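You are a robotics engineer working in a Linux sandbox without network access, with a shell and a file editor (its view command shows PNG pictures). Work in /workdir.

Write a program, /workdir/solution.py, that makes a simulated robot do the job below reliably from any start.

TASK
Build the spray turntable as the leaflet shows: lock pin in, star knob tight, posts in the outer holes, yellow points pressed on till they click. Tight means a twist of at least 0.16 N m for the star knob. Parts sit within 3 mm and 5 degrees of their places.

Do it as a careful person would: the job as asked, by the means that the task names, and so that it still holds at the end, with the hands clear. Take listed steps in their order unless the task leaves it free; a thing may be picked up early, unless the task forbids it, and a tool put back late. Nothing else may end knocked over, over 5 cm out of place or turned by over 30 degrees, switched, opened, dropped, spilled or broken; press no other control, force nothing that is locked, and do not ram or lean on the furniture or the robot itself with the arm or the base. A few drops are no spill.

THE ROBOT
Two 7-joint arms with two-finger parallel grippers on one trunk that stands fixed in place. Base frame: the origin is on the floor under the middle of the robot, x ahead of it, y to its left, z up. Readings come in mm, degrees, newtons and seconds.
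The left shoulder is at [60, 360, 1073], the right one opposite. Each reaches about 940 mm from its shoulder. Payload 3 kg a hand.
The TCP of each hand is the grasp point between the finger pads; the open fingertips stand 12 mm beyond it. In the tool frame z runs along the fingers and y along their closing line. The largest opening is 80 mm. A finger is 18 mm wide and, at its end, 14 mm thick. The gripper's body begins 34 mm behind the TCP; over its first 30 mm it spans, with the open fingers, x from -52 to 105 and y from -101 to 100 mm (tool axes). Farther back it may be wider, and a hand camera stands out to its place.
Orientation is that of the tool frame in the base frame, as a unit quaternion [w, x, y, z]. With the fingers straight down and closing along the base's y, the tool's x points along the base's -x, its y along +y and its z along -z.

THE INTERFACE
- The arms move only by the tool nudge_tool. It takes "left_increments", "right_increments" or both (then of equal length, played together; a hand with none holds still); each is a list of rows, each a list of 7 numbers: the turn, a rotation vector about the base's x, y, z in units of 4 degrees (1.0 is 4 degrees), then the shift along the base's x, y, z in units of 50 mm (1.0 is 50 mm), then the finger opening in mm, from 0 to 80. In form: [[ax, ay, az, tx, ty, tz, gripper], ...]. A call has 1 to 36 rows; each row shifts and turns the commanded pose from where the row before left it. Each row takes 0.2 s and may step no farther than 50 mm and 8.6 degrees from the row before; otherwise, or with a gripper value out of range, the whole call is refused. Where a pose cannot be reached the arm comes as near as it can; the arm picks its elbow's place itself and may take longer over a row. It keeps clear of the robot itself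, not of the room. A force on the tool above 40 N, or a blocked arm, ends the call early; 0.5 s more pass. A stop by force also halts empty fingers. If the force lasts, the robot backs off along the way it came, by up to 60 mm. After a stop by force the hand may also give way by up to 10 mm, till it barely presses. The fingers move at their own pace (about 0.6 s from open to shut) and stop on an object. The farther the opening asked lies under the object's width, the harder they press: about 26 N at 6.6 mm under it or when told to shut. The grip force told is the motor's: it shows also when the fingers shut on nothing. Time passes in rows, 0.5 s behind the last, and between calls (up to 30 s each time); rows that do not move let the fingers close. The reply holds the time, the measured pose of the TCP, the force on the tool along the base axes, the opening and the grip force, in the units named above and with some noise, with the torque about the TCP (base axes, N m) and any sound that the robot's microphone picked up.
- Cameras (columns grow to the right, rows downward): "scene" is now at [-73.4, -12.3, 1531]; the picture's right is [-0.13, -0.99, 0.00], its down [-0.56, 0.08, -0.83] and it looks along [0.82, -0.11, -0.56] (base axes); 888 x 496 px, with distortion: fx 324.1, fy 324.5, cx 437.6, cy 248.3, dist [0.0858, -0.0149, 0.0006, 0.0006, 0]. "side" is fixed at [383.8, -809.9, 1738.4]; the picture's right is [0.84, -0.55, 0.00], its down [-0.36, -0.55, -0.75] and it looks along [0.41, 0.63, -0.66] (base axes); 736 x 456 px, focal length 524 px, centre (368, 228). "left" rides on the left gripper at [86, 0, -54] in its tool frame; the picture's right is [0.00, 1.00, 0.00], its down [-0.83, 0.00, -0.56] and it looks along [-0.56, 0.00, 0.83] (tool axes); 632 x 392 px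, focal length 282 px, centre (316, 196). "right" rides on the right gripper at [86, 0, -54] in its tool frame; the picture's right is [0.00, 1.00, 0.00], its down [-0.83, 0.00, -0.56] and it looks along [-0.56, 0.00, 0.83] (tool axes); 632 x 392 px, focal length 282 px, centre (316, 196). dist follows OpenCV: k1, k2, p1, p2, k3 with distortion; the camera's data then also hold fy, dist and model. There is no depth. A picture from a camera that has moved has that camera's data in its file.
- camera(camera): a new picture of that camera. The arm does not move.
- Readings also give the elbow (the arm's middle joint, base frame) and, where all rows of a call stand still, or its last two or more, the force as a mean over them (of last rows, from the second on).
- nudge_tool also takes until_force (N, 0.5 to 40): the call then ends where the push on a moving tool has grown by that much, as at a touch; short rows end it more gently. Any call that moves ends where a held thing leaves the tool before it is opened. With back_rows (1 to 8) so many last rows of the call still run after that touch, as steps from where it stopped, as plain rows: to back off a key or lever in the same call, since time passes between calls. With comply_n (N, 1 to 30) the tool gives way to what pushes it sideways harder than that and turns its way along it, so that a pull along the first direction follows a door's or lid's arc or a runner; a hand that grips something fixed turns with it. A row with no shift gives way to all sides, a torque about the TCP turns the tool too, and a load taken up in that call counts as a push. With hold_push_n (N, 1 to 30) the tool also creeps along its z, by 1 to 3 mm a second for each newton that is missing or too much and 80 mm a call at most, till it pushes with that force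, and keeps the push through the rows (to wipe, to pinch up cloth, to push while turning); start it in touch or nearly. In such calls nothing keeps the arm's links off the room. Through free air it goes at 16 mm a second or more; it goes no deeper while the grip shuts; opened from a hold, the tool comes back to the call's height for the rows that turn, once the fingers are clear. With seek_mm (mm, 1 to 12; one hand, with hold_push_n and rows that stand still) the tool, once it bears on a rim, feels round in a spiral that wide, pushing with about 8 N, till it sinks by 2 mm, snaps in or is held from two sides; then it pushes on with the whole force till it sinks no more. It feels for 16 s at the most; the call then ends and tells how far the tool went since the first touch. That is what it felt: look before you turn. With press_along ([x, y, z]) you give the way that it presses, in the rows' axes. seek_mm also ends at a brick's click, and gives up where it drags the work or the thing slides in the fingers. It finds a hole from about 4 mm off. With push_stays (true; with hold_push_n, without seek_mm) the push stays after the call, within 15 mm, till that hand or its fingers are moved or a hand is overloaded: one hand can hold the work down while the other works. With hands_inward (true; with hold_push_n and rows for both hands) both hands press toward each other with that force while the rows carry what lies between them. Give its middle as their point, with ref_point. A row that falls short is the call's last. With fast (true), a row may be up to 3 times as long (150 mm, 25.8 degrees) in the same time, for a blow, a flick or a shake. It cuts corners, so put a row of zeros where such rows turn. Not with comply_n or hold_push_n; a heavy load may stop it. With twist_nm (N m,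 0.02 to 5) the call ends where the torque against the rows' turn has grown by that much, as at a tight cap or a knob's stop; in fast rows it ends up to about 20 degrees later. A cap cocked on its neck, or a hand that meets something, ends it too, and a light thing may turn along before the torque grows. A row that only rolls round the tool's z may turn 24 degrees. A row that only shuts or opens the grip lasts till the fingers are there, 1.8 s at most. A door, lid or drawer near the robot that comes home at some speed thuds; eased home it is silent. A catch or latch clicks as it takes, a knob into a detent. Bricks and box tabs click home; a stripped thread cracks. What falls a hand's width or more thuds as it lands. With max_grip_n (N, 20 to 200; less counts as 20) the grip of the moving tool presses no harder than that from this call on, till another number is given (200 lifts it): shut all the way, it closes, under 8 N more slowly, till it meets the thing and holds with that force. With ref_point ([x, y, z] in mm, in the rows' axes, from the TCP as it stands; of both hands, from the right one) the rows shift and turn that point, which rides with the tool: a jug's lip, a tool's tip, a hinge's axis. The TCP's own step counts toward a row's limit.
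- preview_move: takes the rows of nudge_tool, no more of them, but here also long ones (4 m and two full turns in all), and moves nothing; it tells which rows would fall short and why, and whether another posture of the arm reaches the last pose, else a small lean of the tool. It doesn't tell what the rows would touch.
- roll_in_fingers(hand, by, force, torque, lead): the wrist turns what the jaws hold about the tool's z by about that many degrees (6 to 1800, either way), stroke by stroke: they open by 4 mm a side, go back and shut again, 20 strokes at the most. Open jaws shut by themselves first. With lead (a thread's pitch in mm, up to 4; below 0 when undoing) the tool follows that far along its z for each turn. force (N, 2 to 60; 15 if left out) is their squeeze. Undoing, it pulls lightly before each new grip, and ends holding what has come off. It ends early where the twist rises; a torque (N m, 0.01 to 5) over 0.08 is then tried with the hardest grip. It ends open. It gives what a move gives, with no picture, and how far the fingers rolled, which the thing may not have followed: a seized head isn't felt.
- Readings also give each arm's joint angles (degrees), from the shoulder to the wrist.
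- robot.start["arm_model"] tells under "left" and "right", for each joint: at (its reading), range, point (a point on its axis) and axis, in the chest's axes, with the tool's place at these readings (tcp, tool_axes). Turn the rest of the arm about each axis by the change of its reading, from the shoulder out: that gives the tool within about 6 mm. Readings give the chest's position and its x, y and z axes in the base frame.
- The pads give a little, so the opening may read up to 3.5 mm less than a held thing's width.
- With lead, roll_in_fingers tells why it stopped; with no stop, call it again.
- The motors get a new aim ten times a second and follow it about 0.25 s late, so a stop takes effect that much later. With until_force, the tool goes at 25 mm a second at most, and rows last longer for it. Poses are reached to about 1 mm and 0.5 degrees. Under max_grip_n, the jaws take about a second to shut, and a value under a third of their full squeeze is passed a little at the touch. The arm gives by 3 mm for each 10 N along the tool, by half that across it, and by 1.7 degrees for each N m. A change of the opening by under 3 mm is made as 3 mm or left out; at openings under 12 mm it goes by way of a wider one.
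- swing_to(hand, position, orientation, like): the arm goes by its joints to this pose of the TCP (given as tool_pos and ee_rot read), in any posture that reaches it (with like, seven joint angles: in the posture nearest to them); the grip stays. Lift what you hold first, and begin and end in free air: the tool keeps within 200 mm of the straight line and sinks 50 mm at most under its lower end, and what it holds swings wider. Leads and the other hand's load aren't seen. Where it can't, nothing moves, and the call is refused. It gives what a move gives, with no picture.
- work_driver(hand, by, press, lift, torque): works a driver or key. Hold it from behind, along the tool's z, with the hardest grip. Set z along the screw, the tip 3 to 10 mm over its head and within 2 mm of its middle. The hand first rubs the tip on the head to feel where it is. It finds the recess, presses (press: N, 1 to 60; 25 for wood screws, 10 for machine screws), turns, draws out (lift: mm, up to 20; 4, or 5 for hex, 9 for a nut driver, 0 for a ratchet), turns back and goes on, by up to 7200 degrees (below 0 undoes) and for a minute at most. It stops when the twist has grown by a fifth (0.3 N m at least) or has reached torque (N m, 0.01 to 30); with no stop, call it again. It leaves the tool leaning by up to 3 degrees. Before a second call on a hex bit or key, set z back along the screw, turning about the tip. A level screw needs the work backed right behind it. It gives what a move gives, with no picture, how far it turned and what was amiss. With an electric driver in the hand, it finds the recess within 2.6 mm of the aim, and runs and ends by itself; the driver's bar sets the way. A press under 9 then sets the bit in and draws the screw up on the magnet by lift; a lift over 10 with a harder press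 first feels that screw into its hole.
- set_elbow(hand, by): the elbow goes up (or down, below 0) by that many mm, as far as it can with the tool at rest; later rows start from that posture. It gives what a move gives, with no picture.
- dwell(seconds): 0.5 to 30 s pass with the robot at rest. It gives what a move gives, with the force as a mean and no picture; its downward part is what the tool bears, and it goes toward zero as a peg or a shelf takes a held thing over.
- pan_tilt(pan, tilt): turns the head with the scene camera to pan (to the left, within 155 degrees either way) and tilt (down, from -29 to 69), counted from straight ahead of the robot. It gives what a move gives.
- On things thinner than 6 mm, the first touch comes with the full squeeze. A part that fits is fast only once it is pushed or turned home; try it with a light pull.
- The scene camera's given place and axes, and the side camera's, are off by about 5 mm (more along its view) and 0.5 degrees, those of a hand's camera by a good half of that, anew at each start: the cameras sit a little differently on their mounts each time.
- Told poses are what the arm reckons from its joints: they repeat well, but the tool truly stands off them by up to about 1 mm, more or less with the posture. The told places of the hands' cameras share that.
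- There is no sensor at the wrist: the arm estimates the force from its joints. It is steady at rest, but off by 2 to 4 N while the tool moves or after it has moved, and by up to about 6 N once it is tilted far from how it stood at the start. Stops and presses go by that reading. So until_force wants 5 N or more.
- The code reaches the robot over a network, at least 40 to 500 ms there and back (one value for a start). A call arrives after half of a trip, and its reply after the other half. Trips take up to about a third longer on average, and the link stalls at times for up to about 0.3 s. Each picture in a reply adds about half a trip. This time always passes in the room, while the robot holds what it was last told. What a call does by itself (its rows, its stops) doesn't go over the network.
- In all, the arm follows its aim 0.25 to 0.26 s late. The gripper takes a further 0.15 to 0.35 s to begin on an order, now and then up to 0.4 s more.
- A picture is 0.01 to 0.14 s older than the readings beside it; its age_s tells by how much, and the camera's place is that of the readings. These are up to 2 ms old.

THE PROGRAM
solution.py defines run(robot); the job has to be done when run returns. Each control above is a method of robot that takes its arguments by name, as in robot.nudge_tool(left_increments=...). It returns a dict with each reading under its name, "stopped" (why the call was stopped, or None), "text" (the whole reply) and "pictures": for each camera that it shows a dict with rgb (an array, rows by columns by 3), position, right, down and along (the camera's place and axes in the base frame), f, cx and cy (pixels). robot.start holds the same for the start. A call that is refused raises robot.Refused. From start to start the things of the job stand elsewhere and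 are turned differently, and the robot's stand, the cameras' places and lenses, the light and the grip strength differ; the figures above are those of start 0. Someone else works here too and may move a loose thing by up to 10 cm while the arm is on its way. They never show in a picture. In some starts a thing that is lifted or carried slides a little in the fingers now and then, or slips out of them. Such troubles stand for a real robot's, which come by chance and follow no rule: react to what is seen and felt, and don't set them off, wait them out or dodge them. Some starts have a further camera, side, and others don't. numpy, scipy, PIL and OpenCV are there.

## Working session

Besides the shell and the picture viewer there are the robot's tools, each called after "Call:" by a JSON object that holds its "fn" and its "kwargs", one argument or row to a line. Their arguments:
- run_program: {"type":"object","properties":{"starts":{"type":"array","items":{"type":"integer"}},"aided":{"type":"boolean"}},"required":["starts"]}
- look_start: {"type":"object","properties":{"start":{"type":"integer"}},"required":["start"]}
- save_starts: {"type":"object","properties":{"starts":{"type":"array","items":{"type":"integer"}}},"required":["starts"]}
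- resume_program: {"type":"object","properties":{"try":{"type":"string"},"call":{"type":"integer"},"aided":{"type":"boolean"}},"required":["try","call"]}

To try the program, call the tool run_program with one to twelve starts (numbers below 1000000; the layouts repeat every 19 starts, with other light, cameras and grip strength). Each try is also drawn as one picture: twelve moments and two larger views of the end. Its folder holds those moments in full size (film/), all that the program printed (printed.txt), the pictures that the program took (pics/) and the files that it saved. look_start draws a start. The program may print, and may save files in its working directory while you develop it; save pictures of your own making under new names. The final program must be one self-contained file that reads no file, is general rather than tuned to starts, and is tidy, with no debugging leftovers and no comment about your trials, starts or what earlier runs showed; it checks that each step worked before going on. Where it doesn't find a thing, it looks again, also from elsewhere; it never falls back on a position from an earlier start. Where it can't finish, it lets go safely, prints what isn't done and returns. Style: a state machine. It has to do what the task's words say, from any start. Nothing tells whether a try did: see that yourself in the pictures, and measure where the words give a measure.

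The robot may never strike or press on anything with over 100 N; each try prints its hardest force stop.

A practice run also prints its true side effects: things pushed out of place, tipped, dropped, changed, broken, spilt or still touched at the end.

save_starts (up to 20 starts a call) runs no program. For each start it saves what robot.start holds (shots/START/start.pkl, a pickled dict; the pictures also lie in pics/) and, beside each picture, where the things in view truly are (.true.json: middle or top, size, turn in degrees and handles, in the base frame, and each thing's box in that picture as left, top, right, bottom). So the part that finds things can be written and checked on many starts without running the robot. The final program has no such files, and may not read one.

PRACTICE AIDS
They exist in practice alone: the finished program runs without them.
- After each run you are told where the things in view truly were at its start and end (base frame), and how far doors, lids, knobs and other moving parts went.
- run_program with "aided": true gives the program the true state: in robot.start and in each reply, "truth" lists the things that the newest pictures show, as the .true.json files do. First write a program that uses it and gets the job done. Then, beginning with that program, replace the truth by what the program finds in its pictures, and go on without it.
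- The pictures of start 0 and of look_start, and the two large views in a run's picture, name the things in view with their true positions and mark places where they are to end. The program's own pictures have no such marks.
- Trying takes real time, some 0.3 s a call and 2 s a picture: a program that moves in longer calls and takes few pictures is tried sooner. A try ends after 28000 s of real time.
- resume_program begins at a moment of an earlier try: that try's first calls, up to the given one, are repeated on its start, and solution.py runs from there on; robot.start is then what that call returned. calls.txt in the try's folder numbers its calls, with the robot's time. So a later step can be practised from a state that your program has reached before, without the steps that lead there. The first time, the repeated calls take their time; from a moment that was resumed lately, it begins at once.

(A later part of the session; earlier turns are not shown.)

```bash
cd /workdir && cat src/40_vision.py src/45_finding.py src/47_search.py
```

```text
# ----------------------------------------------------------------------------
# Pictures, and fitting shapes to their edges
# ----------------------------------------------------------------------------

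def camera_pose(picture):
    pose = shift(*picture["position"])
    u, _, vt = np.linalg.svd(np.column_stack([picture["right"], picture["down"], picture["along"]]))
    pose[:3, :3] = u @ vt
    return pose


class View:
    """A picture with its camera; mount is the camera's true pose in its told one."""

    def __init__(self, picture, mount=None):
        rgb = np.ascontiguousarray(picture["rgb"][:, :, :3]).astype(np.float32)
        self.focal = np.array([picture["f"], picture.get("fy", picture["f"])])
        self.centre = np.array([picture["cx"], picture["cy"]]) - 0.5
        if picture.get("dist") is not None:
            lens = np.diag([*self.focal, 1.0])
            lens[:2, 2] = self.centre
            rgb = cv2.undistort(rgb, lens, np.array(picture["dist"], float))
        self.rgb = rgb
        self.tones = cv2.GaussianBlur(np.sqrt(rgb + 8), (0, 0), 0.6)
        self.size = np.array(rgb.shape[1::-1])
        self.told = camera_pose(picture)
        self.pose = self.told if mount is None else self.told @ mount
        self.blind = Shape()

    def pixels(self, in_camera):
        return self.centre + self.focal * in_camera[..., :2] / np.maximum(in_camera[..., 2:], 1.0)

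    def project(self, points):
        return self.pixels(carry(inverse(self.pose), points))

    def inside(self, pixels, border=4):
        return np.all((pixels > border) & (pixels < self.size - 1 - border), axis=-1)

    def on_level(self, pixels, z):
        pixels = np.asarray(pixels, float)
        flat = (pixels - self.centre) / self.focal
        rays = np.concatenate([flat, np.ones_like(flat[..., :1])], -1) @ self.pose[:3, :3].T
        return self.pose[:3, 3] + rays * (z - self.pose[2, 3]) / np.minimum(rays[..., 2:], -1e-3)

    def silhouette(self, shape, pose):
        mask = np.zeros(self.size[::-1], np.uint8)
        for _, _, corners in shape.solids:
            seen = carry(inverse(self.pose) @ pose, corners)
            if seen[:, 2].max() > 5:
                pixels = np.clip(self.pixels(seen), -5000, 5000)
                cv2.fillConvexPoly(mask, cv2.convexHull(np.int32(pixels * 8)), 1, shift=3)
        return mask > 0

    def edge_strength(self, pixels, normals, reach):
        """The colour gradient across each edge point, in half pixels out to the reach."""
        steps = np.arange(-reach - 1, reach + 1.01, 0.5)
        across = pixels[:, None] + steps[:, None] * normals[:, None]
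        along = normals[:, None, ::-1] * (1, -1)
        profile = sum(sample(self.tones, across + k * along) for k in (-0.8, 0, 0.8)) / 3
        slope = profile[:, 2:] - profile[:, :-2]
        grey = slope.mean(2, keepdims=True)
        return steps[1:-1], np.sqrt(grey[..., 0] ** 2 + 2.0 * ((slope - grey) ** 2).sum(2))


def sample(image, pixels):
    return cv2.remap(image, pixels.astype(np.float32), None, cv2.INTER_LINEAR, borderMode=cv2.BORDER_REPLICATE)


def visible_edges(view, shape, in_camera, screens=(), limit=700):
    """Edge points of a shape, their pixels and normals; screens are (shape, pose in the camera)."""
    eye = inverse(in_camera)[:3, 3]
    points, tangents = shape.outline(eye)
    seen = carry(in_camera, points)
    pixels = view.pixels(seen)
    along = view.pixels(seen + 0.1 * tangents @ in_camera[:3, :3].T) - pixels
    length = np.linalg.norm(along, axis=1) * seen[:, 2] / (0.1 * view.focal[0])
    keep = np.flatnonzero(view.inside(pixels) & (seen[:, 2] > 20) & (length > 0.3))
    keep = keep[::max(1, len(keep) // (2 * limit))]
    keep = keep[~shape.hides(eye, points[keep])]
    keep = keep[~view.blind.hides(np.zeros(3), seen[keep], 0.0)]
    for screen, pose in screens:
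        back = inverse(pose)
        keep = keep[~screen.hides(back[:3, 3], carry(back, seen[keep]), -0.1)]
    return points[keep], pixels[keep], unit(along[keep, ::-1] * (1, -1))


def nearest_edges(view, pixels, normals, reach):
    """How far each edge point has to go to meet an edge, and how clear that edge is (0 to 1)."""
    steps, strength = view.edge_strength(pixels, normals, reach)
    left, middle, right = strength[:, :-2], strength[:, 1:-1], strength[:, 2:]
    peaks = np.where((middle >= left) & (middle > right), middle, 0)
    best = (peaks / (peaks + 1.0) * np.exp(-(steps[1:-1] / reach) ** 2)).argmax(1)
    rows = np.arange(len(best))
    a, b, c = left[rows, best], middle[rows, best], right[rows, best]
    offset = steps[1:-1][best] + np.clip(0.25 * (c - a) / (2 * b - a - c + 1e-6), -0.25, 0.25)
    peak = peaks[rows, best]
    return offset, peak ** 2 / (peak ** 2 + 0.2 ** 2)


def fit(sights, start, spread, reaches=(6, 4, 3, 2, 2, 2)):
    """Fits values, known to lie about spread from start, to the edges in pictures.

    A sight is (view, shape, place, screens); place(values) is the shape's pose in the camera.
    Returns the values, the share of edge points that found an edge (in the direction where
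    it is least), and that share weighted by their number.
    """
    start, spread = np.array(start, float), np.array(spread, float)
    values, share = start.copy(), 0.0
    for reach in reaches:
        misses, slopes, clear, across = [], [], [], []
        for view, shape, place, screens in sights:
            points, pixels, normals = visible_edges(view, shape, place(values), screens)
            if len(points) < 8:
                continue
            offset, weight = nearest_edges(view, pixels, normals, reach)
            moved = [view.pixels(carry(place(values + 0.01 * e), points)) for e in np.eye(len(values))]
            slopes.append(np.column_stack([((m - pixels) * normals).sum(1) / 0.01 for m in moved]))
            misses.append(offset)
            clear.append(weight)
            across.append(normals)
        if not misses:
            return values, 0.0, 0.0
        misses, slopes, clear = np.concatenate(misses), np.vstack(slopes), np.concatenate(clear)
        step = np.zeros(len(values))
        for scale in reach * np.array([1.0, 0.6, 0.4, 0.3]):
            weight = clear / (1 + ((misses - slopes @ step) / scale) ** 2) ** 2
            normal = slopes.T @ (slopes * weight[:, None]) + np.diag(spread ** -2)
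            step = np.linalg.solve(normal, slopes.T @ (weight * misses) - (values - start) / spread ** 2)
        values = values + step
        met, across = clear * np.exp(-((misses - slopes @ step) / 0.9) ** 2), np.vstack(across)
        shares = np.linalg.solve(across.T @ across + 0.5 * np.eye(2), (across.T * met) @ across)
        share = float(np.linalg.eigvals(shares).real.min())
    return values, share, share * math.sqrt(len(clear))


# ----------------------------------------------------------------------------
# Finding things
# ----------------------------------------------------------------------------

# Bounds on log brightness, log red/green and log blue/green, counted from the board's.
COLOURS = {
    "white": ((0.2, 9), (-0.3, -0.07), (0.1, 0.32)),
    "steel": ((-0.45, 9), (-0.25, -0.04), (0.08, 0.3)),
    "black": ((-9, -0.3), (-0.2, 0.03), (0.06, 0.32)),
    "bronze": ((-9, 9), (0.2, 9), (-9, -0.2)),
    "red": ((-9, 9), (0.42, 9), (-0.1, 9)),
    "yellow": ((-9, 9), (-0.15, 0.17), (-9, -0.42)),
    "beech": ((0.27, 9), (-0.11, 0.07), (-0.1, 0.1)),
    "walnut": ((-9, 9), (0.045, 0.36), (-0.33, 0.17)),
}
LOOK_ALIKE = {colour: group for group in (("white", "steel", "black"), ("bronze", "red", "yellow", "beech", "walnut"))
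              for colour in group}
LEVEL = (3, 3, 0.01, 0.01, 0.01, 4)
FINE, WIDE = (3, 2, 2, 1.5), (8, 6, 4, 3, 2, 2)


def colours_of(view):
    logs = np.log(cv2.GaussianBlur(view.rgb, (0, 0), 0.8) + 6)
    return np.dstack([logs.mean(2), logs[..., 0] - logs[..., 1], logs[..., 2] - logs[..., 1]])


def merged(things, frame=SAME, edges=False):
    """One shape, in the frame, from (shape, pose) pairs."""
    whole = Shape()
    for shape, pose in things:
        whole.add(shape, inverse(frame) @ pose, edges)
    return whole


def refine(views, shape, pose, spread, around=(), frame=None, reaches=WIDE, starts=((0, 0, 0, 0, 0, 0),)):
    """The pose fitted to the pictures and the share of its edges seen; spread and starts count in the frame.

    Of several pictures, each may have been taken a little askew.
    """
    corners = carry(pose, shape.corners())
    middle = (corners.min(0) + corners.max(0)) / 2
    frame = shift(*middle) if frame is None else frame
    local, screen = inverse(frame) @ pose, merged(around)
    askew = np.zeros(2 * len(views) if len(views) > 1 else 0)
    sights = []
    for i, view in enumerate(views):
        def place(v, to=inverse(view.pose) @ frame, own=slice(6 + 2 * i, 8 + 2 * i)):
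            return turn(*v[own]) @ to @ twist(v[:6]) @ local

        near = screen.near_line(view.pose[:3, 3], middle, np.linalg.norm(corners - middle, axis=1).max() + 10)
        sights.append((view, shape, place, [(near, inverse(view.pose))]))
    starts, spread = [np.r_[start, askew] for start in starts], np.r_[spread, askew + 0.12]
    if len(starts) > 5:
        starts = sorted(starts, key=lambda start: -fit(sights, start, spread, reaches[:1])[2])[:3]
    values, share, _ = max((fit(sights, start, spread, reaches) for start in starts), key=lambda result: result[2])
    return frame @ twist(values[:6]) @ local, share * math.exp(-(np.abs(values[6:]).max(initial=0) / 0.6) ** 4)


def base_guesses(view):
    """Poses of the base that blue discs with a red spot suggest."""
    _, red, blue = np.moveaxis(colours_of(view), 2, 0)
    eye = view.pose[:3, 3]
    for bound in (-0.1, 0.05, 0.2, 0.35):
        mask = cv2.morphologyEx(np.uint8(blue - red > bound), cv2.MORPH_OPEN, np.ones((3, 3)))
        for contour in cv2.findContours(mask, cv2.RETR_EXTERNAL, cv2.CHAIN_APPROX_SIMPLE)[0]:
            hull = cv2.convexHull(contour)
            if cv2.contourArea(contour) < 300:
                continue
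            within = cv2.fillConvexPoly(np.zeros_like(mask), hull, 1) > 0
            redness = np.where(within, red - np.median(red[within]), 0)
            flat = view.on_level(np.argwhere(within)[:, ::-1], eye[2] - 1)
            radii = 2 * np.sqrt(np.linalg.eigvalsh(np.cov(flat[:, :2].T)))
            if redness.max() < 0.45 or radii[0] < 0.7 * radii[1]:
                continue
            middle = eye + (flat.mean(0) - eye) * BASE_RADIUS / radii[0]
            spot = np.argwhere(redness > 0.75 * redness.max()).mean(0)[::-1]
            socket = view.on_level(spot, middle[2] + 15) - middle
            if 40 < np.linalg.norm(socket[:2]) < 105 and 0 < middle[2] and np.linalg.norm(middle - eye) < 2000:
                yield shift(*(middle - UP * BASE_TOP)) @ turn(z=heading(socket) - 225)


def spot_base(views):
    """The best pose of the base that any one of the pictures gives, or None."""
    fits = [refine([view], BASE.shape, guess, (20, 20, 20, 0.01, 0.01, 10), starts=grid(rz=(-8, 0, 8)))
            for view in views for guess in base_guesses(view)]
    pose, share = max(fits, key=lambda found: found[1], default=(None, 0))
    return pose if share > 0.38 else None


def calibrate(shots, base):
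    """A hand camera's mount and the base's pose, from (view, opening) pairs that show the base and the fingers."""
    def in_hand(v):
        return inverse(CAMERA @ twist(v[:6]))

    fingers = [(view, fingers_shape(opening), in_hand, ()) for view, opening in shots]
    spread = [3, 3, 4, 0.01, 0.01, 0.01]
    rough = max((fit(fingers, start, spread, (10, 7, 4, 2)) for start in grid((-2.5, 2.5), (-2.5, 2.5), (-4, 4))),
                key=lambda result: result[1])[0]
    for view, _ in shots:
        view.pose = view.told @ twist(rough)
    base, _ = refine([view for view, _ in shots], BASE.shape, base, (9, 9, 9, 0.01, 0.01, 4), reaches=(14, 10) + WIDE)
    sights = [(view, BASE.shape, lambda v, told=view.told: inverse(told @ twist(v[:6])) @ nudged(base, *v[6:]), ())
              for view, _ in shots]
    values, share, _ = fit(sights + fingers, [*rough, 0, 0, 0, 0], [2, 2, 2, 0.5, 0.5, 0.5, 3, 3, 3, 2], (4, 3) + FINE)
    return twist(values[:6]), nudged(base, *values[6:]), share


# ----------------------------------------------------------------------------
# Searching the bench for loose parts, however they lie
# ----------------------------------------------------------------------------

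@dataclass
class Find:
    score: float
    pose: np.ndarray
    on_stand: bool = False


@functools.lru_cache(maxsize=None)
def probes(kind, on_stand):
    """Points just under a part's skin, counted from its middle, at which its colour should show."""
    points = kind.shape.skin(-1.0, 2.0 if kind.size < 50 else 5.0)
    points = points[~kind.shape.contains(points, -1.6)]
    if on_stand:
        points = points[points[:, 2] + kind.raised > kind.stand.corners()[:, 2].max()]
    return np.float32(np.random.default_rng(0).permutation(points)[:140] - kind.middle)


def on_board(points):
    """1 on the board, and less off it, where other things stand about."""
    x, y = points[..., 0], np.abs(points[..., 1])
    return np.clip(1 - np.max([BOARD_X[0] + 20 - x, x - BOARD_X[1] + 20, y - BOARD_Y[1] + 10], axis=0) / 60, 0.65, 1)


class Sheet:
    """A picture with its colours counted from the board's, and the height of what is known to stand in it."""

    def __init__(self, view, bench):
        self.view, self.bench = view, bench
        self.to_camera = np.float32(inverse(view.pose) @ bench)
        self.tops = np.full(view.size[::-1], -99, np.float32)
        self.taken = np.zeros(view.size[::-1], bool)
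        self.blind = cv2.dilate(np.uint8(view.silhouette(view.blind, view.pose)), np.ones((5, 5))) > 0
        self.blind |= view.silhouette(LEAFLET, bench)
        colours = colours_of(view)
        bare = view.silhouette(Shape().box((BOARD_X[0] + 10, 120), BOARD_Y, (-1, 0)), bench)
        bare &= ~self.blind & ~view.silhouette(Shape().round([(100, 0), (100, 50)]), bench)
        self.colours = colours - np.median(colours[bare if bare.any() else ~self.blind], axis=0)
        self.likeness = None

    def cover(self, shape, pose):
        for solid in shape.solids:
            piece = Shape().solid(*solid)
            inside = self.view.silhouette(piece, pose)
            self.tops[inside] = np.maximum(self.tops[inside], carry(inverse(self.bench) @ pose, solid[2])[:, 2].max())

    def tint(self, colour, known):
        """Marks where the colour shows, apart from known things that show it too."""
        low, high = np.array(COLOURS[colour], np.float32).T
        margins = np.minimum(self.colours - low, high - self.colours) / np.float32([0.15, 0.04, 0.05])
        self.likeness = np.clip(0.5 + margins, 0, 1).prod(2)
        for shape, pose in known:
            inside = self.view.silhouette(shape, pose)
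            if inside.any() and self.likeness[inside].mean() > 0.25:
                self.likeness[cv2.dilate(np.uint8(inside), np.ones((3, 3))) > 0] = 0

    def spill(self, shape, pose):
        """The colour's values just outside a shape's outline."""
        inside = np.uint8(self.view.silhouette(shape, pose))
        border = cv2.dilate(inside, np.ones((13, 13))) > cv2.dilate(inside, np.ones((5, 5)))
        return self.likeness[border & ~self.blind]

    def read(self, points, image):
        """The image's values at points in the base's frame, and whether the points are in sight."""
        pixels = self.view.pixels(points @ self.to_camera[:3, :3].T + self.to_camera[:3, 3])
        column, row = np.moveaxis(np.clip(pixels + 0.5, 0, self.view.size - 1).astype(int), -1, 0)
        values = image[row, column]
        hidden = self.blind[row, column] | (self.tops[row, column] > points[..., 2] + 3) & (values < 0.5)
        return values, self.view.inside(pixels, 0) & ~hidden


class Search:
    """Finds parts by their colour in several pictures, and then by their edges."""
    SURE, LIKELY = 0.45, 0.3
    LEVELS = (8, 20, 34, 48, 64, 82, 100, 120)
    FREE = (3, 3, 3, 5, 5, 5)

    def __init__(self, views, bench, known):
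        self.bench, self.known = bench, []
        self.sheets = [Sheet(view, bench) for view in views]
        self.random = np.random.default_rng(0)
        x, y = np.arange(BOARD_X[0] - 50, BOARD_X[1] + 80, 4), np.arange(BOARD_Y[0] - 120, BOARD_Y[1] + 120, 4)
        cells = np.float32(np.stack(np.meshgrid(x, y, self.LEVELS), -1).reshape(-1, 3))
        self.cells = cells[Room(bench, known, fenced=False).under(cells) < cells[:, 2] + 4]
        for thing in known:
            self.know(*thing)

    def know(self, shape, pose):
        self.known.append((shape, pose))
        for sheet in self.sheets if shape is not LEAFLET else ():
            sheet.cover(shape, pose)

    def tint(self, kind):
        alikes = [other.shape for other in KINDS if other.colour in LOOK_ALIKE[kind.colour]]
        alikes += [other.stand for other in KINDS if "beech" in LOOK_ALIKE[kind.colour]]
        for sheet in self.sheets:
            sheet.tint(kind.colour, [thing for thing in self.known if thing[0] in alikes])

    def spots(self, kind):
        """Points of the base's frame that show the part's colour from all sides, the likeliest first."""
        total, count = 0, 0.4
        for sheet in self.sheets:
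            size = round(kind.width * (2 if kind is PLATTER else 0.7))
            near, far = (cv2.blur(sheet.likeness, (side, side)) for side in (size, 4 * size))
            values, seen = sheet.read(self.cells, np.maximum(near - 0.8 * far, 0))
            total, count = total + np.sqrt(values) * seen, count + seen
        strength = (total / count) ** 2 * (count > 1) * on_board(self.cells) ** 2 * (1 - self.cells[:, 2] / 400)
        while strength.max() > 0.07:
            spot = self.cells[strength.argmax()]
            yield spot
            strength[np.linalg.norm((self.cells - spot) * (1, 1, 0.3), axis=1) < max(kind.width, 0.6 * kind.size)] = 0

    def shows(self, point):
        """Whether two pictures show a point of the robot's frame, and its surroundings, in the open."""
        around = carry(inverse(self.bench), point) + [(0, 0, 5), (20, 0, 5), (-20, 0, 5), (0, 20, 5), (0, -20, 5)]
        return sum(sheet.read(around, sheet.tops * 0)[1].all() for sheet in self.sheets) > 1

    def best_sheets(self, points):
        seeing = [sheet for sheet in self.sheets if sheet.read(points, sheet.likeness)[1].mean() > 0.4]
        return sorted(seeing, key=lambda sheet: np.linalg.norm(carry(sheet.to_camera, points.mean(0))))[:3]

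    @staticmethod
    def fill(sheets, points):
        """How much of each set of points shows the colour."""
        total, count = 0.0, 0.15 * points.shape[-2]
        for sheet in sheets:
            values, seen = sheet.read(points, sheet.likeness)
            total, count = total + (values * seen).sum(-1), count + seen.sum(-1)
        return total / count

    def climb(self, sheets, kind, poses, spread, on_stand):
        """Lets poses in the base's frame wander to where the part's colour is; returns the best few."""
        points = probes(kind, on_stand)
        poses = np.array(poses) @ shift(*kind.middle)
        for scale in np.geomspace(1, 0.1, 14):
            steps = self.random.normal(size=(len(poses), 14, 6)) * spread * scale
            steps[:, 0] = 0
            tried = np.repeat(poses[:, None], 14, 1)
            turns_ = Rotation.from_rotvec(steps[..., 3:].reshape(-1, 3), degrees=True).as_matrix()
            tried[..., :3, :3] = turns_.reshape(-1, 14, 3, 3) @ tried[..., :3, :3]
            tried[..., :3, 3] += steps[..., :3]
            placed = points @ np.float32(tried[..., :3, :3]).swapaxes(-1, -2) + np.float32(tried[..., None, :3, 3])
            fills = self.fill(sheets, placed) * on_board(placed[..., ::10, :]).mean(-1) + np.minimum(placed[..., 2].min(-1), 0) / 20
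            poses, fills = tried[np.arange(len(poses)), fills.argmax(1)], fills.max(1)
            keep = np.argsort(-fills)[:len(poses) if scale > 0.5 else 10]
            poses, fills = poses[keep], fills[keep]
        best = []
        for pose, fill in zip(poses @ shift(*-kind.middle), fills):
            if all(not alike(kind, pose, other, 6, 25) for _, other in best):
                best.append((fill, pose))
        return best[:2]

    def judge(self, sheets, kind, pose, on_stand=False, free=False, doubts=True):
        """Fits a pose in the robot's frame to the edges, and scores it by edges and colour."""
        views = [sheet.view for sheet in sheets]
        around = self.known + ([(kind.stand, raised(pose, -kind.raised))] if on_stand else [])
        spread = self.FREE if free else LEVEL
        pose, share = refine(views, kind.shape, pose, spread, around, reaches=(8, 5, 3, 2))
        if doubts and 0.15 < share < 0.6:
            pose, share = refine(views, kind.shape, pose, spread, around, None, (5, 3, 2), grid((-5, 0, 5), (-5, 0, 5)))
        if doubts and len(kind.doubts) > 1 and share > 0.15:
            pose, _ = refine(views, kind.shape, pose, (3, 0.01, 0.01, 0.01, 0.01, 4), around, pose, (5, 3), kind.doubts)
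            pose, share = refine(views, kind.shape, pose, spread, around, reaches=(4, 3, 2))
        middle = pose @ shift(*kind.middle)
        skin, shown = carry(middle, probes(kind, False)), carry(inverse(self.bench) @ middle, probes(kind, on_stand))
        fill = self.fill(sheets, shown)
        in_sight = np.any([sheet.read(shown, sheet.likeness)[1] for sheet in sheets], axis=0).mean()
        spill = np.concatenate([sheet.spill(kind.shape, pose) for sheet in sheets] + [[0]]).mean()
        others = merged(thing for thing in self.known if thing[0] is not kind.stand)
        borne = not free or skin[:, 2].min() < self.bench[2, 3] + 5 or merged(self.known).contains(skin, 6).any()
        score = share * min(1.0, fill / 0.5) * min(1.0, 1.15 - spill, 0.25 + in_sight) * on_board(shown).mean()
        score *= (others.contains(skin, -2).mean() < 0.15) * (1 if borne else 0.6)
        DEBUG2.append((kind.name, round(score, 2), round(share, 2), round(float(fill), 2), round(spill, 2), borne, free, on_stand, shown.mean(0), round(lean_of(pose))))
        return Find(score, pose, on_stand)

    def examine(self, kind, spot, free):
        """The best account of a coloured spot: a part on its stand or lying on the board, or else in any pose."""
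        sheets, long = self.best_sheets(spot[None]), kind.size > 100
        swing = 600 / max(kind.size, 25)
        judged, best = [], Find(0.0, SAME)

        def centred(pose, point, slide=0.0):
            return shift(*(point - carry(pose, kind.middle + (slide * kind.size, 0, 0))) * (1, 1, free)) @ pose

        def starts(attitudes):
            for attitude, slide in itertools.product(attitudes, (-0.7, -0.35, 0, 0.35, 0.7) if long else (0,)):
                upright = abs(attitude[2, 2]) > 0.99
                for yaw in range(0, 180, 15) if long else (0,) if upright else range(0, 360, 45):
                    yield centred(turn(z=yaw) @ attitude, spot, slide)

        def better(pose, on_stand, as_handed_out):
            if best.score > 0.62 and not free or any(alike(kind, pose, other, 2, 8) for other in judged):
                return best
            judged.append(pose)
            found = self.judge(sheets, kind, self.bench @ pose, on_stand, free)
            found.score *= 1 if as_handed_out else 0.85
            return max(best, found, key=lambda find: find.score)

        if free:
            attitudes = kind.rests if kind.size > 50 else [turn(x=lean) for lean in range(0, 181, 45)]
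            families = [([attitude], (6, 6, 9, swing, swing, swing), False) for attitude in attitudes]
        else:
            families = [([shift(z=kind.raised)], (8, 8, 0, 0, 0, 0), True)] if kind.stand else []
            families += [([rest], (8, 8, 0, 0, 0, swing), False) for rest in kind.rests]
        guesses = [(*guess, on_stand, i == 0 and not free) for i, (attitudes, spread, on_stand) in enumerate(families)
                   if sheets for guess in self.climb(sheets, kind, list(starts(attitudes)), np.array(spread), on_stand)]
        for fill, *guess in guesses:
            if fill > max(0.2, 0.75 * max(other[0] for other in guesses)):
                best = better(*guess)
        if not free and not best.on_stand and best.score > 0.2:
            lying = inverse(self.bench) @ best.pose
            for rest, yaw in itertools.product(kind.rests, (yaw_of(lying), yaw_of(lying) + 180)):
                pose = centred(turn(z=yaw) @ rest, carry(lying, kind.middle))
                best = better(pose, False, rest is kind.rests[0] and not kind.stand)
        return best

    def accept(self, kind, find):
        self.know(kind.shape, find.pose)
        if find.on_stand:
            self.know(kind.stand, raised(find.pose, -kind.raised))

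    def confirm(self, kind, pose, free=False):
        """The part near a pose where it was before, or None."""
        self.tint(kind)
        sheets = self.best_sheets(carry(inverse(self.bench) @ pose, probes(kind, False) + kind.middle))
        if not sheets:
            return None
        found = self.judge(sheets, kind, pose, free=free, doubts=kind is KNOB and free)
        return found if found.score > (self.LIKELY if free else self.SURE) else None

    def find(self, kind, count):
        """Up to count finds; they count as known from then on."""
        finds, unsure = [], []
        for free in (False, True):
            tried, most = [], 3 - len(finds)
            while len(finds) < count and len(tried) < most + len(finds):
                self.tint(kind)
                spots = (spot for spot in self.spots(kind) if all(gap(shift(*spot), old) > 15 for old in tried))
                spot = next(spots, None)
                if spot is None:
                    break
                tried.append(shift(*spot))
                found = self.examine(kind, spot, free)
                DEBUG.append((kind.name, spot, found))
                (finds if found.score > self.SURE else unsure).append(found)
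                if found.score > self.SURE:
                    self.accept(kind, found)
        for found in sorted(unsure, key=lambda find: -find.score):
            apart = all(not alike(kind, found.pose, other.pose, kind.width, 180) for other in finds)
            if len(finds) < count and found.score > self.LIKELY and apart:
                finds.append(found)
                self.accept(kind, found)
        return finds
DEBUG2=[]
DEBUG=[]
```

```bash
cd /workdir && cat src/50_room.py src/55_plan.py src/60_arm.py
```

```text
# ----------------------------------------------------------------------------
# Room to move: heights over the bench, the arms' reach, and ways between poses
# ----------------------------------------------------------------------------

BOARD_X, BOARD_Y = (-145, 215), (-430, 430)
LEAFLET = Shape().prism([(131, 0), (305, 0), (305, 314), (280, 314), (131, 60)], (-210, 210), turn(x=90))
OUT_OF_REACH = 50.0


class Room:
    """The height of the things on the bench, as a grid in the base's frame."""
    CELL = 1.5
    CORNER = np.array([-330.0, -660.0])
    COUNT = (500, 880)

    def __init__(self, bench, things, fenced=True):
        self.bench = bench
        x, y = (self.CORNER[i] + self.CELL * np.arange(self.COUNT[i]) for i in (0, 1))
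        self.cells = np.stack(np.broadcast_arrays(x[:, None], y, 0.0), -1)
        off_board = np.maximum(np.abs(y) - BOARD_Y[1] - 15, x[:, None] - BOARD_X[1] - 15)
        self.heights = np.where(off_board > 80, 160, np.maximum(0.4 * off_board, 0)).astype(np.float32)
        self.heights[(x < BOARD_X[0] - 30) | (not fenced)] = 0
        for shape, pose in things:
            for solid in Shape().add(shape, inverse(bench) @ pose, edges=False).solids:
                self._stack(*solid)
        self.padded = cv2.dilate(self.heights, np.ones((7, 7)))

    def _stack(self, normals, offsets, corners):
        low = np.maximum((corners.min(0)[:2] - self.CORNER) // self.CELL, 0).astype(int)
        high = np.maximum((corners.max(0)[:2] - self.CORNER) // self.CELL + 2, 0).astype(int)
        patch = np.s_[low[0]:high[0], low[1]:high[1]]
        feet = self.cells[patch]
        tops = spans(normals, offsets, feet.reshape(-1, 3), 2)[1]
        self.heights[patch] = np.fmax(self.heights[patch], tops.reshape(feet.shape[:2]))

    def under(self, points, padded=False):
        """The heights at points of the base's frame."""
        i, j = (np.clip(((points[..., k] - self.CORNER[k]) / self.CELL + 0.5).astype(int), 0, self.COUNT[k] - 1)
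                for k in (0, 1))
        return (self.padded if padded else self.heights)[i, j]

    def lift(self, poses, points, padded=False):
        """How far each pose has to rise for the points to be clear; below 0 where they are."""
        local = (inverse(self.bench) @ np.reshape(poses, (-1, 4, 4))).astype(np.float32)
        places = local[:, :3, :3] @ points.T.astype(np.float32) + local[:, :3, 3:]
        return (self.under(places.swapaxes(1, 2), padded) - places[:, 2]).max(1)


class Reach:
    """How hard it is for an arm to hold its tool at poses, from a model of its wrist."""
    TOOL_LENGTH, WRIST_OFFSET = 207.0, 88.0

    def __init__(self, model, chest):
        self.shoulder = chest + model["point"][0]
        self.roll_range = model["range"][6]
        self.roll_sense = math.copysign(1, np.dot(model["axis"][6], model["tool_axes"][2]))

    def roll(self, poses):
        """The last joint's angle, and the place of the wrist."""
        poses = np.reshape(poses, (-1, 4, 4))
        x, z = poses[:, :3, 0], poses[:, :3, 2]
        flange = poses[:, :3, 3] - self.TOOL_LENGTH * z
        back = self.shoulder - flange
        back = unit(back - z * (back * z).sum(1, keepdims=True))
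        angle = self.roll_sense * np.degrees(np.arctan2((np.cross(back, x) * z).sum(1), (back * x).sum(1)))
        middle = np.mean(self.roll_range)
        return wrap(angle - middle) + middle, flange + self.WRIST_OFFSET * back

    def strain(self, poses, level):
        poses = np.reshape(poses, (-1, 4, 4))
        roll, wrist = self.roll(poses)
        stretch = np.linalg.norm(wrist - self.shoulder, axis=1)
        spare = np.minimum(roll - self.roll_range[0], self.roll_range[1] - roll)
        lean = np.degrees(np.arccos(np.clip(-poses[:, 2, 2], -1, 1)))
        beyond = np.max([stretch - 708, 235 - stretch, 14 - spare, lean - 56, level + 110 - wrist[:, 2]], axis=0)
        cost = (np.maximum(stretch - 660, 0) / 30) ** 2 + (np.maximum(310 - stretch, 0) / 40) ** 2
        cost += (np.maximum(50 - spare, 0) / 30) ** 2 + (roll / 200) ** 2 + (lean / 20) ** 2 + lean / 40
        return cost + (beyond > 0) * (OUT_OF_REACH + beyond)


def leaning(yaw, lean):
    """The tool turned by yaw and then leant by a level rotation vector."""
    return turn(lean[0], lean[1]) @ turn(z=yaw) @ DOWN


def yaw_and_lean(tool):
    axis = np.cross(-UP, tool[:3, 2])
    lean = unit(axis) * math.degrees(math.atan2(np.linalg.norm(axis), -tool[2, 2]))
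    return yaw_of(turn(*-lean) @ tool @ DOWN), lean


def route(room, reach, start, end, points):
    """Poses that lead from above start to above end, with the points clear of the room."""
    (yaw, lean), (end_yaw, end_lean) = yaw_and_lean(start), yaw_and_lean(end)
    a, b = start[:3, 3], end[:3, 3]
    inward = unit((reach.shoulder - (a + b) / 2) * (1, 1, 0))
    short_way = wrap(end_yaw - yaw)
    options = []
    for swing, bow in itertools.product((short_way, short_way - math.copysign(360, short_way)), (0, 70, 150, -70)):
        length = max(np.linalg.norm(b - a) + 2 * abs(bow), 3 * abs(swing), 3 * np.linalg.norm(end_lean - lean))
        t = np.linspace(0, 1, int(length / 12) + 2)
        poses = np.array([leaning(yaw + s * swing, lean + s * (end_lean - lean)) for s in t])
        poses[:, :3, 3] = a + t[:, None] * (b - a) + np.sin(math.pi * t)[:, None] * bow * inward
        z = poses[:, 2, 3] + np.maximum(room.lift(poses, points, padded=True), 0)
        z = (z - 0.8 * length * np.abs(t - t[:, None])).max(1)
        poses[:, 2, 3] = np.minimum(np.maximum.accumulate(z), np.maximum.accumulate(z[::-1])[::-1])
        cost = reach.strain(poses, room.bench[2, 3]).max() + length / 200 + z.max() / 60
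        options.append((cost, poses))
    return min(options, key=lambda option: option[0])[1]


def viewpoints(reach, room, target, yaw, distance):
    """The easiest pose from which the hand's camera sees a point past the fingers, and its cost."""
    out = heading(target - reach.shoulder)
    poses, costs = [], []
    for swing, lean, farther in itertools.product((0, 25, -25, 50, -50), range(-20, 41, 10), (0, 40, 80)):
        tool = leaning(yaw + swing, lean * toward(out - 90))
        seen = carry(CAMERA, (distance + farther) * unit([0, -0.15, 1]))
        tool[:3, 3] = target - tool[:3, :3] @ seen
        poses.append(tool)
        costs.append(abs(swing) / 20 + farther / 40)
    costs = np.array(costs) + reach.strain(poses, room.bench[2, 3])
    low = np.array(poses)[:, 2, 3] < room.bench[2, 3] + 150
    costs += OUT_OF_REACH * (low | (room.lift(poses, hand_points(80, 20, 20)) > 0))
    return poses[costs.argmin()], costs.min()
# ----------------------------------------------------------------------------
# Choosing a grasp that suits both where a part lies and where it has to go
# ----------------------------------------------------------------------------

OPEN_BY, LET_GO_BY = 14, 9
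LOOK_FROM = 45.0
STROKE = 60


@dataclass
class Move:
    """The tool stands at grip in the part's frame; the part goes from source to goal, its seat if mounting."""
    cost: float
    arm: "Arm" = None
    grip: np.ndarray = None
    source: np.ndarray = None
    goal: np.ndarray = None
    opening: float = 80.0
    mounting: bool = True


@functools.lru_cache(maxsize=None)
def grips_of(kind):
    """Poses of the tool in the part's frame, each with what it costs in firmness."""
    hand = hand_points(min(80, kind.width + LET_GO_BY), 0.5, 3)
    heights = np.arange(*kind.waist, 0.25)
    grips = []
    for (cost, hold), tilt, back in itertools.product(kind.holds, range(-80, 81, 10), (0, 3, 5.5, 8)):
        grip = hold @ turn(y=tilt) @ DOWN @ shift(z=-back)
        x, _, z = carry(inverse(grip), hold[:3, 3] * (1, 1, 0) + heights[:, None] * UP).T
        firm, slight = (np.mean((np.abs(x) < 8) & (-5 < z) & (z < tip)) * np.ptp(kind.waist) for tip in (6.6, 10.5))
        if slight > 1 and not kind.shape.contains(carry(grip, hand)).any():
            weakness = 1 - min(1, firm / min(8, 0.9 * np.ptp(kind.waist)))
            grips.append((cost + back / 4 + abs(tilt) / 100 + 9 * weakness ** 2, grip))
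    return sorted(grips, key=lambda grip: grip[0])


def stand_costs(room, reach, tools, opening, rise):
    """What it costs to have the open hand at each of these poses, and to rise from there."""
    level = room.bench[2, 3]
    costs = np.maximum(reach.strain(tools, level), reach.strain(raised(tools, rise), level))
    costs += OUT_OF_REACH * (np.abs(tools[:, 2, 1]) > 0.4) + 8 * tools[:, 2, 1] ** 2
    for finger_margin, body_margin, penalty in ((0.5, 2.5, OUT_OF_REACH), (1.5, 5, 1.2), (3, 10, 0.5)):
        open_to = np.flatnonzero(costs < OUT_OF_REACH)
        points = hand_points(min(80, opening), finger_margin, body_margin)
        costs[open_to] += penalty * (room.lift(tools[open_to], points) > 0)
    return costs


def best_source(room, reach, kind, pose, grip, failed):
    """The cost of taking a part, the best of its like poses, and the opening to come with.

    Poses of the tool near those that have failed cost more.
    """
    poses = pose @ np.array(kind.spins)
    tools = poses @ grip
    extra = OUT_OF_REACH * (room.lift(tools, finger_points(kind.width, 0.5)) > 0)
    for tool in failed:
        misses = np.abs(tools - tool)
        extra = extra + 3 * ((misses[:, :3, :3].max((1, 2)) < 0.4) & (misses[:, :3, 3].max(1) < 4))
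    for tight, opening in ((0, kind.width + OPEN_BY), (2, kind.width + OPEN_BY / 2)):
        costs = stand_costs(room, reach, tools, opening, LOOK_FROM) + extra + tight
        if costs.min() < OUT_OF_REACH:
            break
    return costs.min(), poses[costs.argmin()], min(80, opening)


def best_goal(room, reach, kind, place, grip, mounting):
    """The best of the part's like poses at a place; a seat may be missed by as much as the part may drop."""
    options = []
    for drop in np.linspace(0, kind.drop, 7) if mounting and kind.drop else (0,):
        poses = raised(place, drop) @ np.array(kind.spins)
        rise = kind.lead + 15 - drop if mounting else 20
        strokes = (0, -STROKE / 2, -STROKE) if mounting and kind is KNOB else (0,)
        costs = np.max([stand_costs(room, reach, poses @ turn(z=stroke) @ grip, kind.width + LET_GO_BY, rise)
                        for stroke in strokes], axis=0)
        costs += OUT_OF_REACH * (room.lift(poses @ grip, finger_points(kind.width, 0.5)) > 0)
        options.append((costs.min() + 2 * drop / max(kind.drop, 1), poses[costs.argmin()]))
    return min(options, key=lambda option: option[0])


def free_places(room, kind, rests):
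    """Poses in which a part could lie on bare spots of the board, to either side of the base."""
    reach = np.abs(kind.shape.corners() - kind.middle)[:, 1:].max() + 25
    pad = np.array([(x, y, 1) for x in np.arange(-reach, reach, 4) for y in np.arange(-reach, reach, 4)])
    for side in (1, -1):
        spots = [shift(x, y * side) for x in range(-80, 121, 20) for y in range(160, 401, 20)]
        spots = room.bench @ np.array(sorted(spots, key=lambda spot: gap(spot, shift(-20, 230 * side))))
        bare = spots[room.lift(spots, pad, padded=True) < 0]
        bare = list(bare[:1]) + [spot for spot in bare if gap(spot, bare[0]) > 70][:1]
        for spot, rest in itertools.product(bare, rests):
            for yaw in (0,) if abs(rest[2, 2]) > 0.99 and kind.is_round else range(0, 360, 90):
                place = spot @ turn(z=yaw) @ rest
                if room.lift(raised(place, 7), kind.shape.skin(6, 6), padded=True)[0] < 0.5:
                    yield place


class Planner:
    """Plans for one part, which is left out of the room."""
    DEAR, DETOUR = 8.0, 3.0

    def __init__(self, arms, room, kind, failed=()):
        self.arms, self.room, self.kind, self.failed = arms, room, kind, failed
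        self.sources, self.goals = {}, {}

    def direct(self, pose, place, mounting, limit=OUT_OF_REACH):
        """The cheapest move from a pose to a place; its arm is None if none is under the limit."""
        best = Move(limit)
        for (cost, grip), arm in itertools.product(grips_of(self.kind), self.arms):
            cost += arm.fee
            taking_key, placing_key = ((arm.name, id(grip), end.tobytes()) for end in (pose, place))
            if cost + self.goals.get(placing_key, (0,))[0] >= best.cost:
                continue
            if taking_key not in self.sources:
                self.sources[taking_key] = best_source(self.room, arm.reach, self.kind, pose, grip, self.failed)
            taking, source, opening = self.sources[taking_key]
            if cost + taking >= best.cost:
                continue
            if placing_key not in self.goals:
                self.goals[placing_key] = best_goal(self.room, arm.reach, self.kind, place, grip, mounting)
            placing, goal = self.goals[placing_key]
            if cost + taking + placing < best.cost:
                best = Move(cost + taking + placing, arm, grip, source, goal, opening, mounting)
        return best

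    def to_seat(self, pose, seat):
        """The move to the seat, or the first of two by way of the board; the cost is that of both."""
        best = self.direct(pose, seat, True)
        for place in free_places(self.room, self.kind, self.kind.rests[:2]) if best.cost > self.DEAR else ():
            first = self.direct(pose, place, False, best.cost - self.DETOUR)
            if first.arm:
                second = self.direct(place, seat, True, best.cost - self.DETOUR - first.cost)
                if second.arm:
                    best = first
                    best.cost += self.DETOUR + second.cost
        return best

    def drag(self, pose):
        """A way to draw a hemmed-in part into the open under the shut fingers: the arm and the tool's two ends."""
        room, kind = self.room, self.kind
        skin = carry(pose, kind.shape.skin(0, 2))
        top = skin[skin[:, 2] > skin[:, 2].max() - 0.8].mean(0)
        crowd = cv2.GaussianBlur(np.minimum(room.heights, 60), (0, 0), 16)
        hand, options = hand_points(0, 1.5, 5), []
        for angle in range(0, 360, 30):
            way = [shift(*toward(angle) * length) for length in (0, 10, 20, 30, 40)]
            blocked = np.maximum(room.lift(way[1:], skin[::7]) - 2, 0).sum() / 4
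            end = (carry(inverse(room.bench) @ way[-1], top)[:2] - room.CORNER) / room.CELL
            cost = blocked + crowd[tuple(np.clip(end, 0, np.array(room.COUNT) - 1).astype(int))] / 2
            options.append((cost + 30 * (1 - on_board(carry(inverse(room.bench) @ way[-1], top))), way))
        leans = [(0, 0)] + [lean * toward(a) for lean in (20, 40) for a in range(0, 360, 45)]
        tools = np.array([leaning(yaw, lean) for yaw in range(0, 360, 30) for lean in leans])
        tips = (tools[:, :3, :3] @ hand_points(0, 0, 0).T)
        lowest = tips[:, 2] < tips[:, 2].min(1, keepdims=True) + 0.5
        tools[:, :3, 3] = top - (tips * lowest[:, None]).sum(2) / lowest.sum(1, keepdims=True)
        best = (OUT_OF_REACH, None, None, None)
        for (cost, way), arm in itertools.product(sorted(options, key=lambda option: option[0])[:4], self.arms):
            costs = cost + arm.fee + np.max([arm.reach.strain(step @ tools, room.bench[2, 3]) for step in way[::4]], axis=0)
            for i in np.argsort(costs):
                if costs[i] < best[0] and room.lift(np.array(way) @ tools[i], hand).max() < 0:
                    best = (costs[i], arm, tools[i], way[-1] @ tools[i])
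        return best[1:]
# ----------------------------------------------------------------------------
# An arm
# ----------------------------------------------------------------------------

class Trouble(Exception):
    """Something did not work; the text says what was seen or felt."""


def between(start, end, step, degrees=8.0):
    """The poses after start on the straight way to end."""
    length, angle = np.linalg.norm(end[:3, 3] - start[:3, 3]), np.linalg.norm(rotation_between(start, end))
    count = math.ceil(max(length / step, angle / degrees, 1e-6))
    return [blend(start, end, (i + 1) / count) for i in range(count)]


class Arm:
    def __init__(self, robot, name):
        self.robot, self.name, self.readings = robot, name, robot.start
        self.reach = Reach(robot.start["arm_model"][name], np.array(robot.start["chest position"], float))
        self.aim = self.tool
        self.opening = min(80.0, self.width)
        self.mount = None
        self.fee = 2.0
        self.load = 0.0

    def reading(self, key):
        return np.array(self.readings[f"{self.name}_{key}"], float)

    @property
    def tool(self):
        pose = shift(*self.reading("tool_pos"))
        pose[:3, :3] = Rotation.from_quat(np.roll(self.reading("ee_rot"), -1)).as_matrix()
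        return pose

    @property
    def width(self):
        return float(self.reading("width"))

    def heard(self, sound):
        return any(line.startswith("heard") and sound in line for line in self.readings["text"].splitlines())

    def play(self, poses, still=0, **options):
        """Runs through the poses; returns why it stopped early, or None. Unasked stops are trouble."""
        poses = [self.aim, *poses]
        poses += poses[-1:] * still
        for first in range(0, len(poses) - 1, 36):
            some = poses[first:first + 37]
            rows = [np.r_[rotation_between(a, b) / 4, (b - a)[:3, 3] / 50, self.opening].tolist()
                    for a, b in zip(some, some[1:])]
            self.readings = self.robot.nudge_tool(**{f"{self.name}_increments": rows}, **options)
            stop = self.readings["stopped"]
            self.aim = self.tool if stop or "hold_push_n" in options else some[-1]
            if self.load and (self.width < self.load - 6 or "left the tool" in (stop or "")):
                self.load = 0.0
                raise Trouble("the part has left the fingers")
            if stop and not options:
                raise Trouble(stop)
            if stop:
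                return stop
        return None

    def glide(self, pose, step=15.0, still=0, **options):
        return self.play(between(self.aim, pose, step), still, **options)

    def settle(self, pose, tolerance=0.35):
        """Goes to a pose and takes out what the arm lags behind it."""
        self.glide(pose, still=1)
        for _ in range(4):
            miss, angle = pose[:3, 3] - self.tool[:3, 3], rotation_between(self.tool, pose)
            if np.linalg.norm(miss * (1, 1, 0.6)) < tolerance and np.linalg.norm(angle) < 0.6:
                return
            if np.linalg.norm(miss) > 20 or np.linalg.norm(angle) > 7:
                break
            self.aim = blend(pose, self.tool, 0.6 if np.linalg.norm(miss) < 3 else 1.0)
            self.play([pose], still=1)
        if np.linalg.norm(pose[:3, 3] - self.tool[:3, 3]) > 2:
            self.aim = self.tool
            raise Trouble(f"the {self.name} arm did not reach its pose")

    def travel(self, room, end, opening=None, cargo=np.zeros((0, 3))):
        """Rises, and crosses to the lowest clear pose at or above the end."""
        openings = {round(self.width / 4) * 4, round((opening or self.width) / 4) * 4}
        points = np.vstack([hand_points(width, 8, 10) for width in openings] + [cargo])
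        way = route(room, self.reach, self.aim, end, points)
        self.glide(way[0], 12.0)
        self.opening = self.opening if opening is None else opening
        way = list(way[:-1:2]) + [way[-1]]
        self.play([pose for a, b in zip(way, way[1:]) for pose in between(a, b, 36.0, 8.4)], still=1)
        if np.linalg.norm((self.tool - self.aim)[:3, 3]) > 4:
            self.settle(way[-1], 2.0)

    def is_wound_up(self):
        return np.abs(self.reading("joint angles")[[0, 2, 4]]).max() > 115

    def unwind(self):
        """Takes the middle posture for the pose that the tool has; this needs free air."""
        self.readings = self.robot.swing_to(hand=self.name, position=self.reading("tool_pos").tolist(),
                                            orientation=self.reading("ee_rot").tolist(), like=[0, 0, 0, 90, 0, 90, 0])
        self.aim = self.tool

    def open(self, opening):
        self.opening, self.load = min(80.0, opening), 0.0
        self.play([], still=3)

    def shut(self, expected):
        """Grips; it is trouble if the fingers stop far from the expected width."""
        self.opening = 0.0
        self.play([], still=4)
        if not expected - 4 < self.width < expected + 2.5:
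            raise Trouble(f"the fingers stopped at {self.width:.1f} mm, not at {expected:.0f}")
        self.load = self.width

    def look(self):
        view = View(self.robot.camera(camera=self.name)["pictures"][self.name], self.mount)
        view.tool = view.told @ inverse(CAMERA)
        view.blind.add(fingers_shape(self.width - 1, tips=10), inverse(view.pose) @ view.tool, edges=False)
        return view
```

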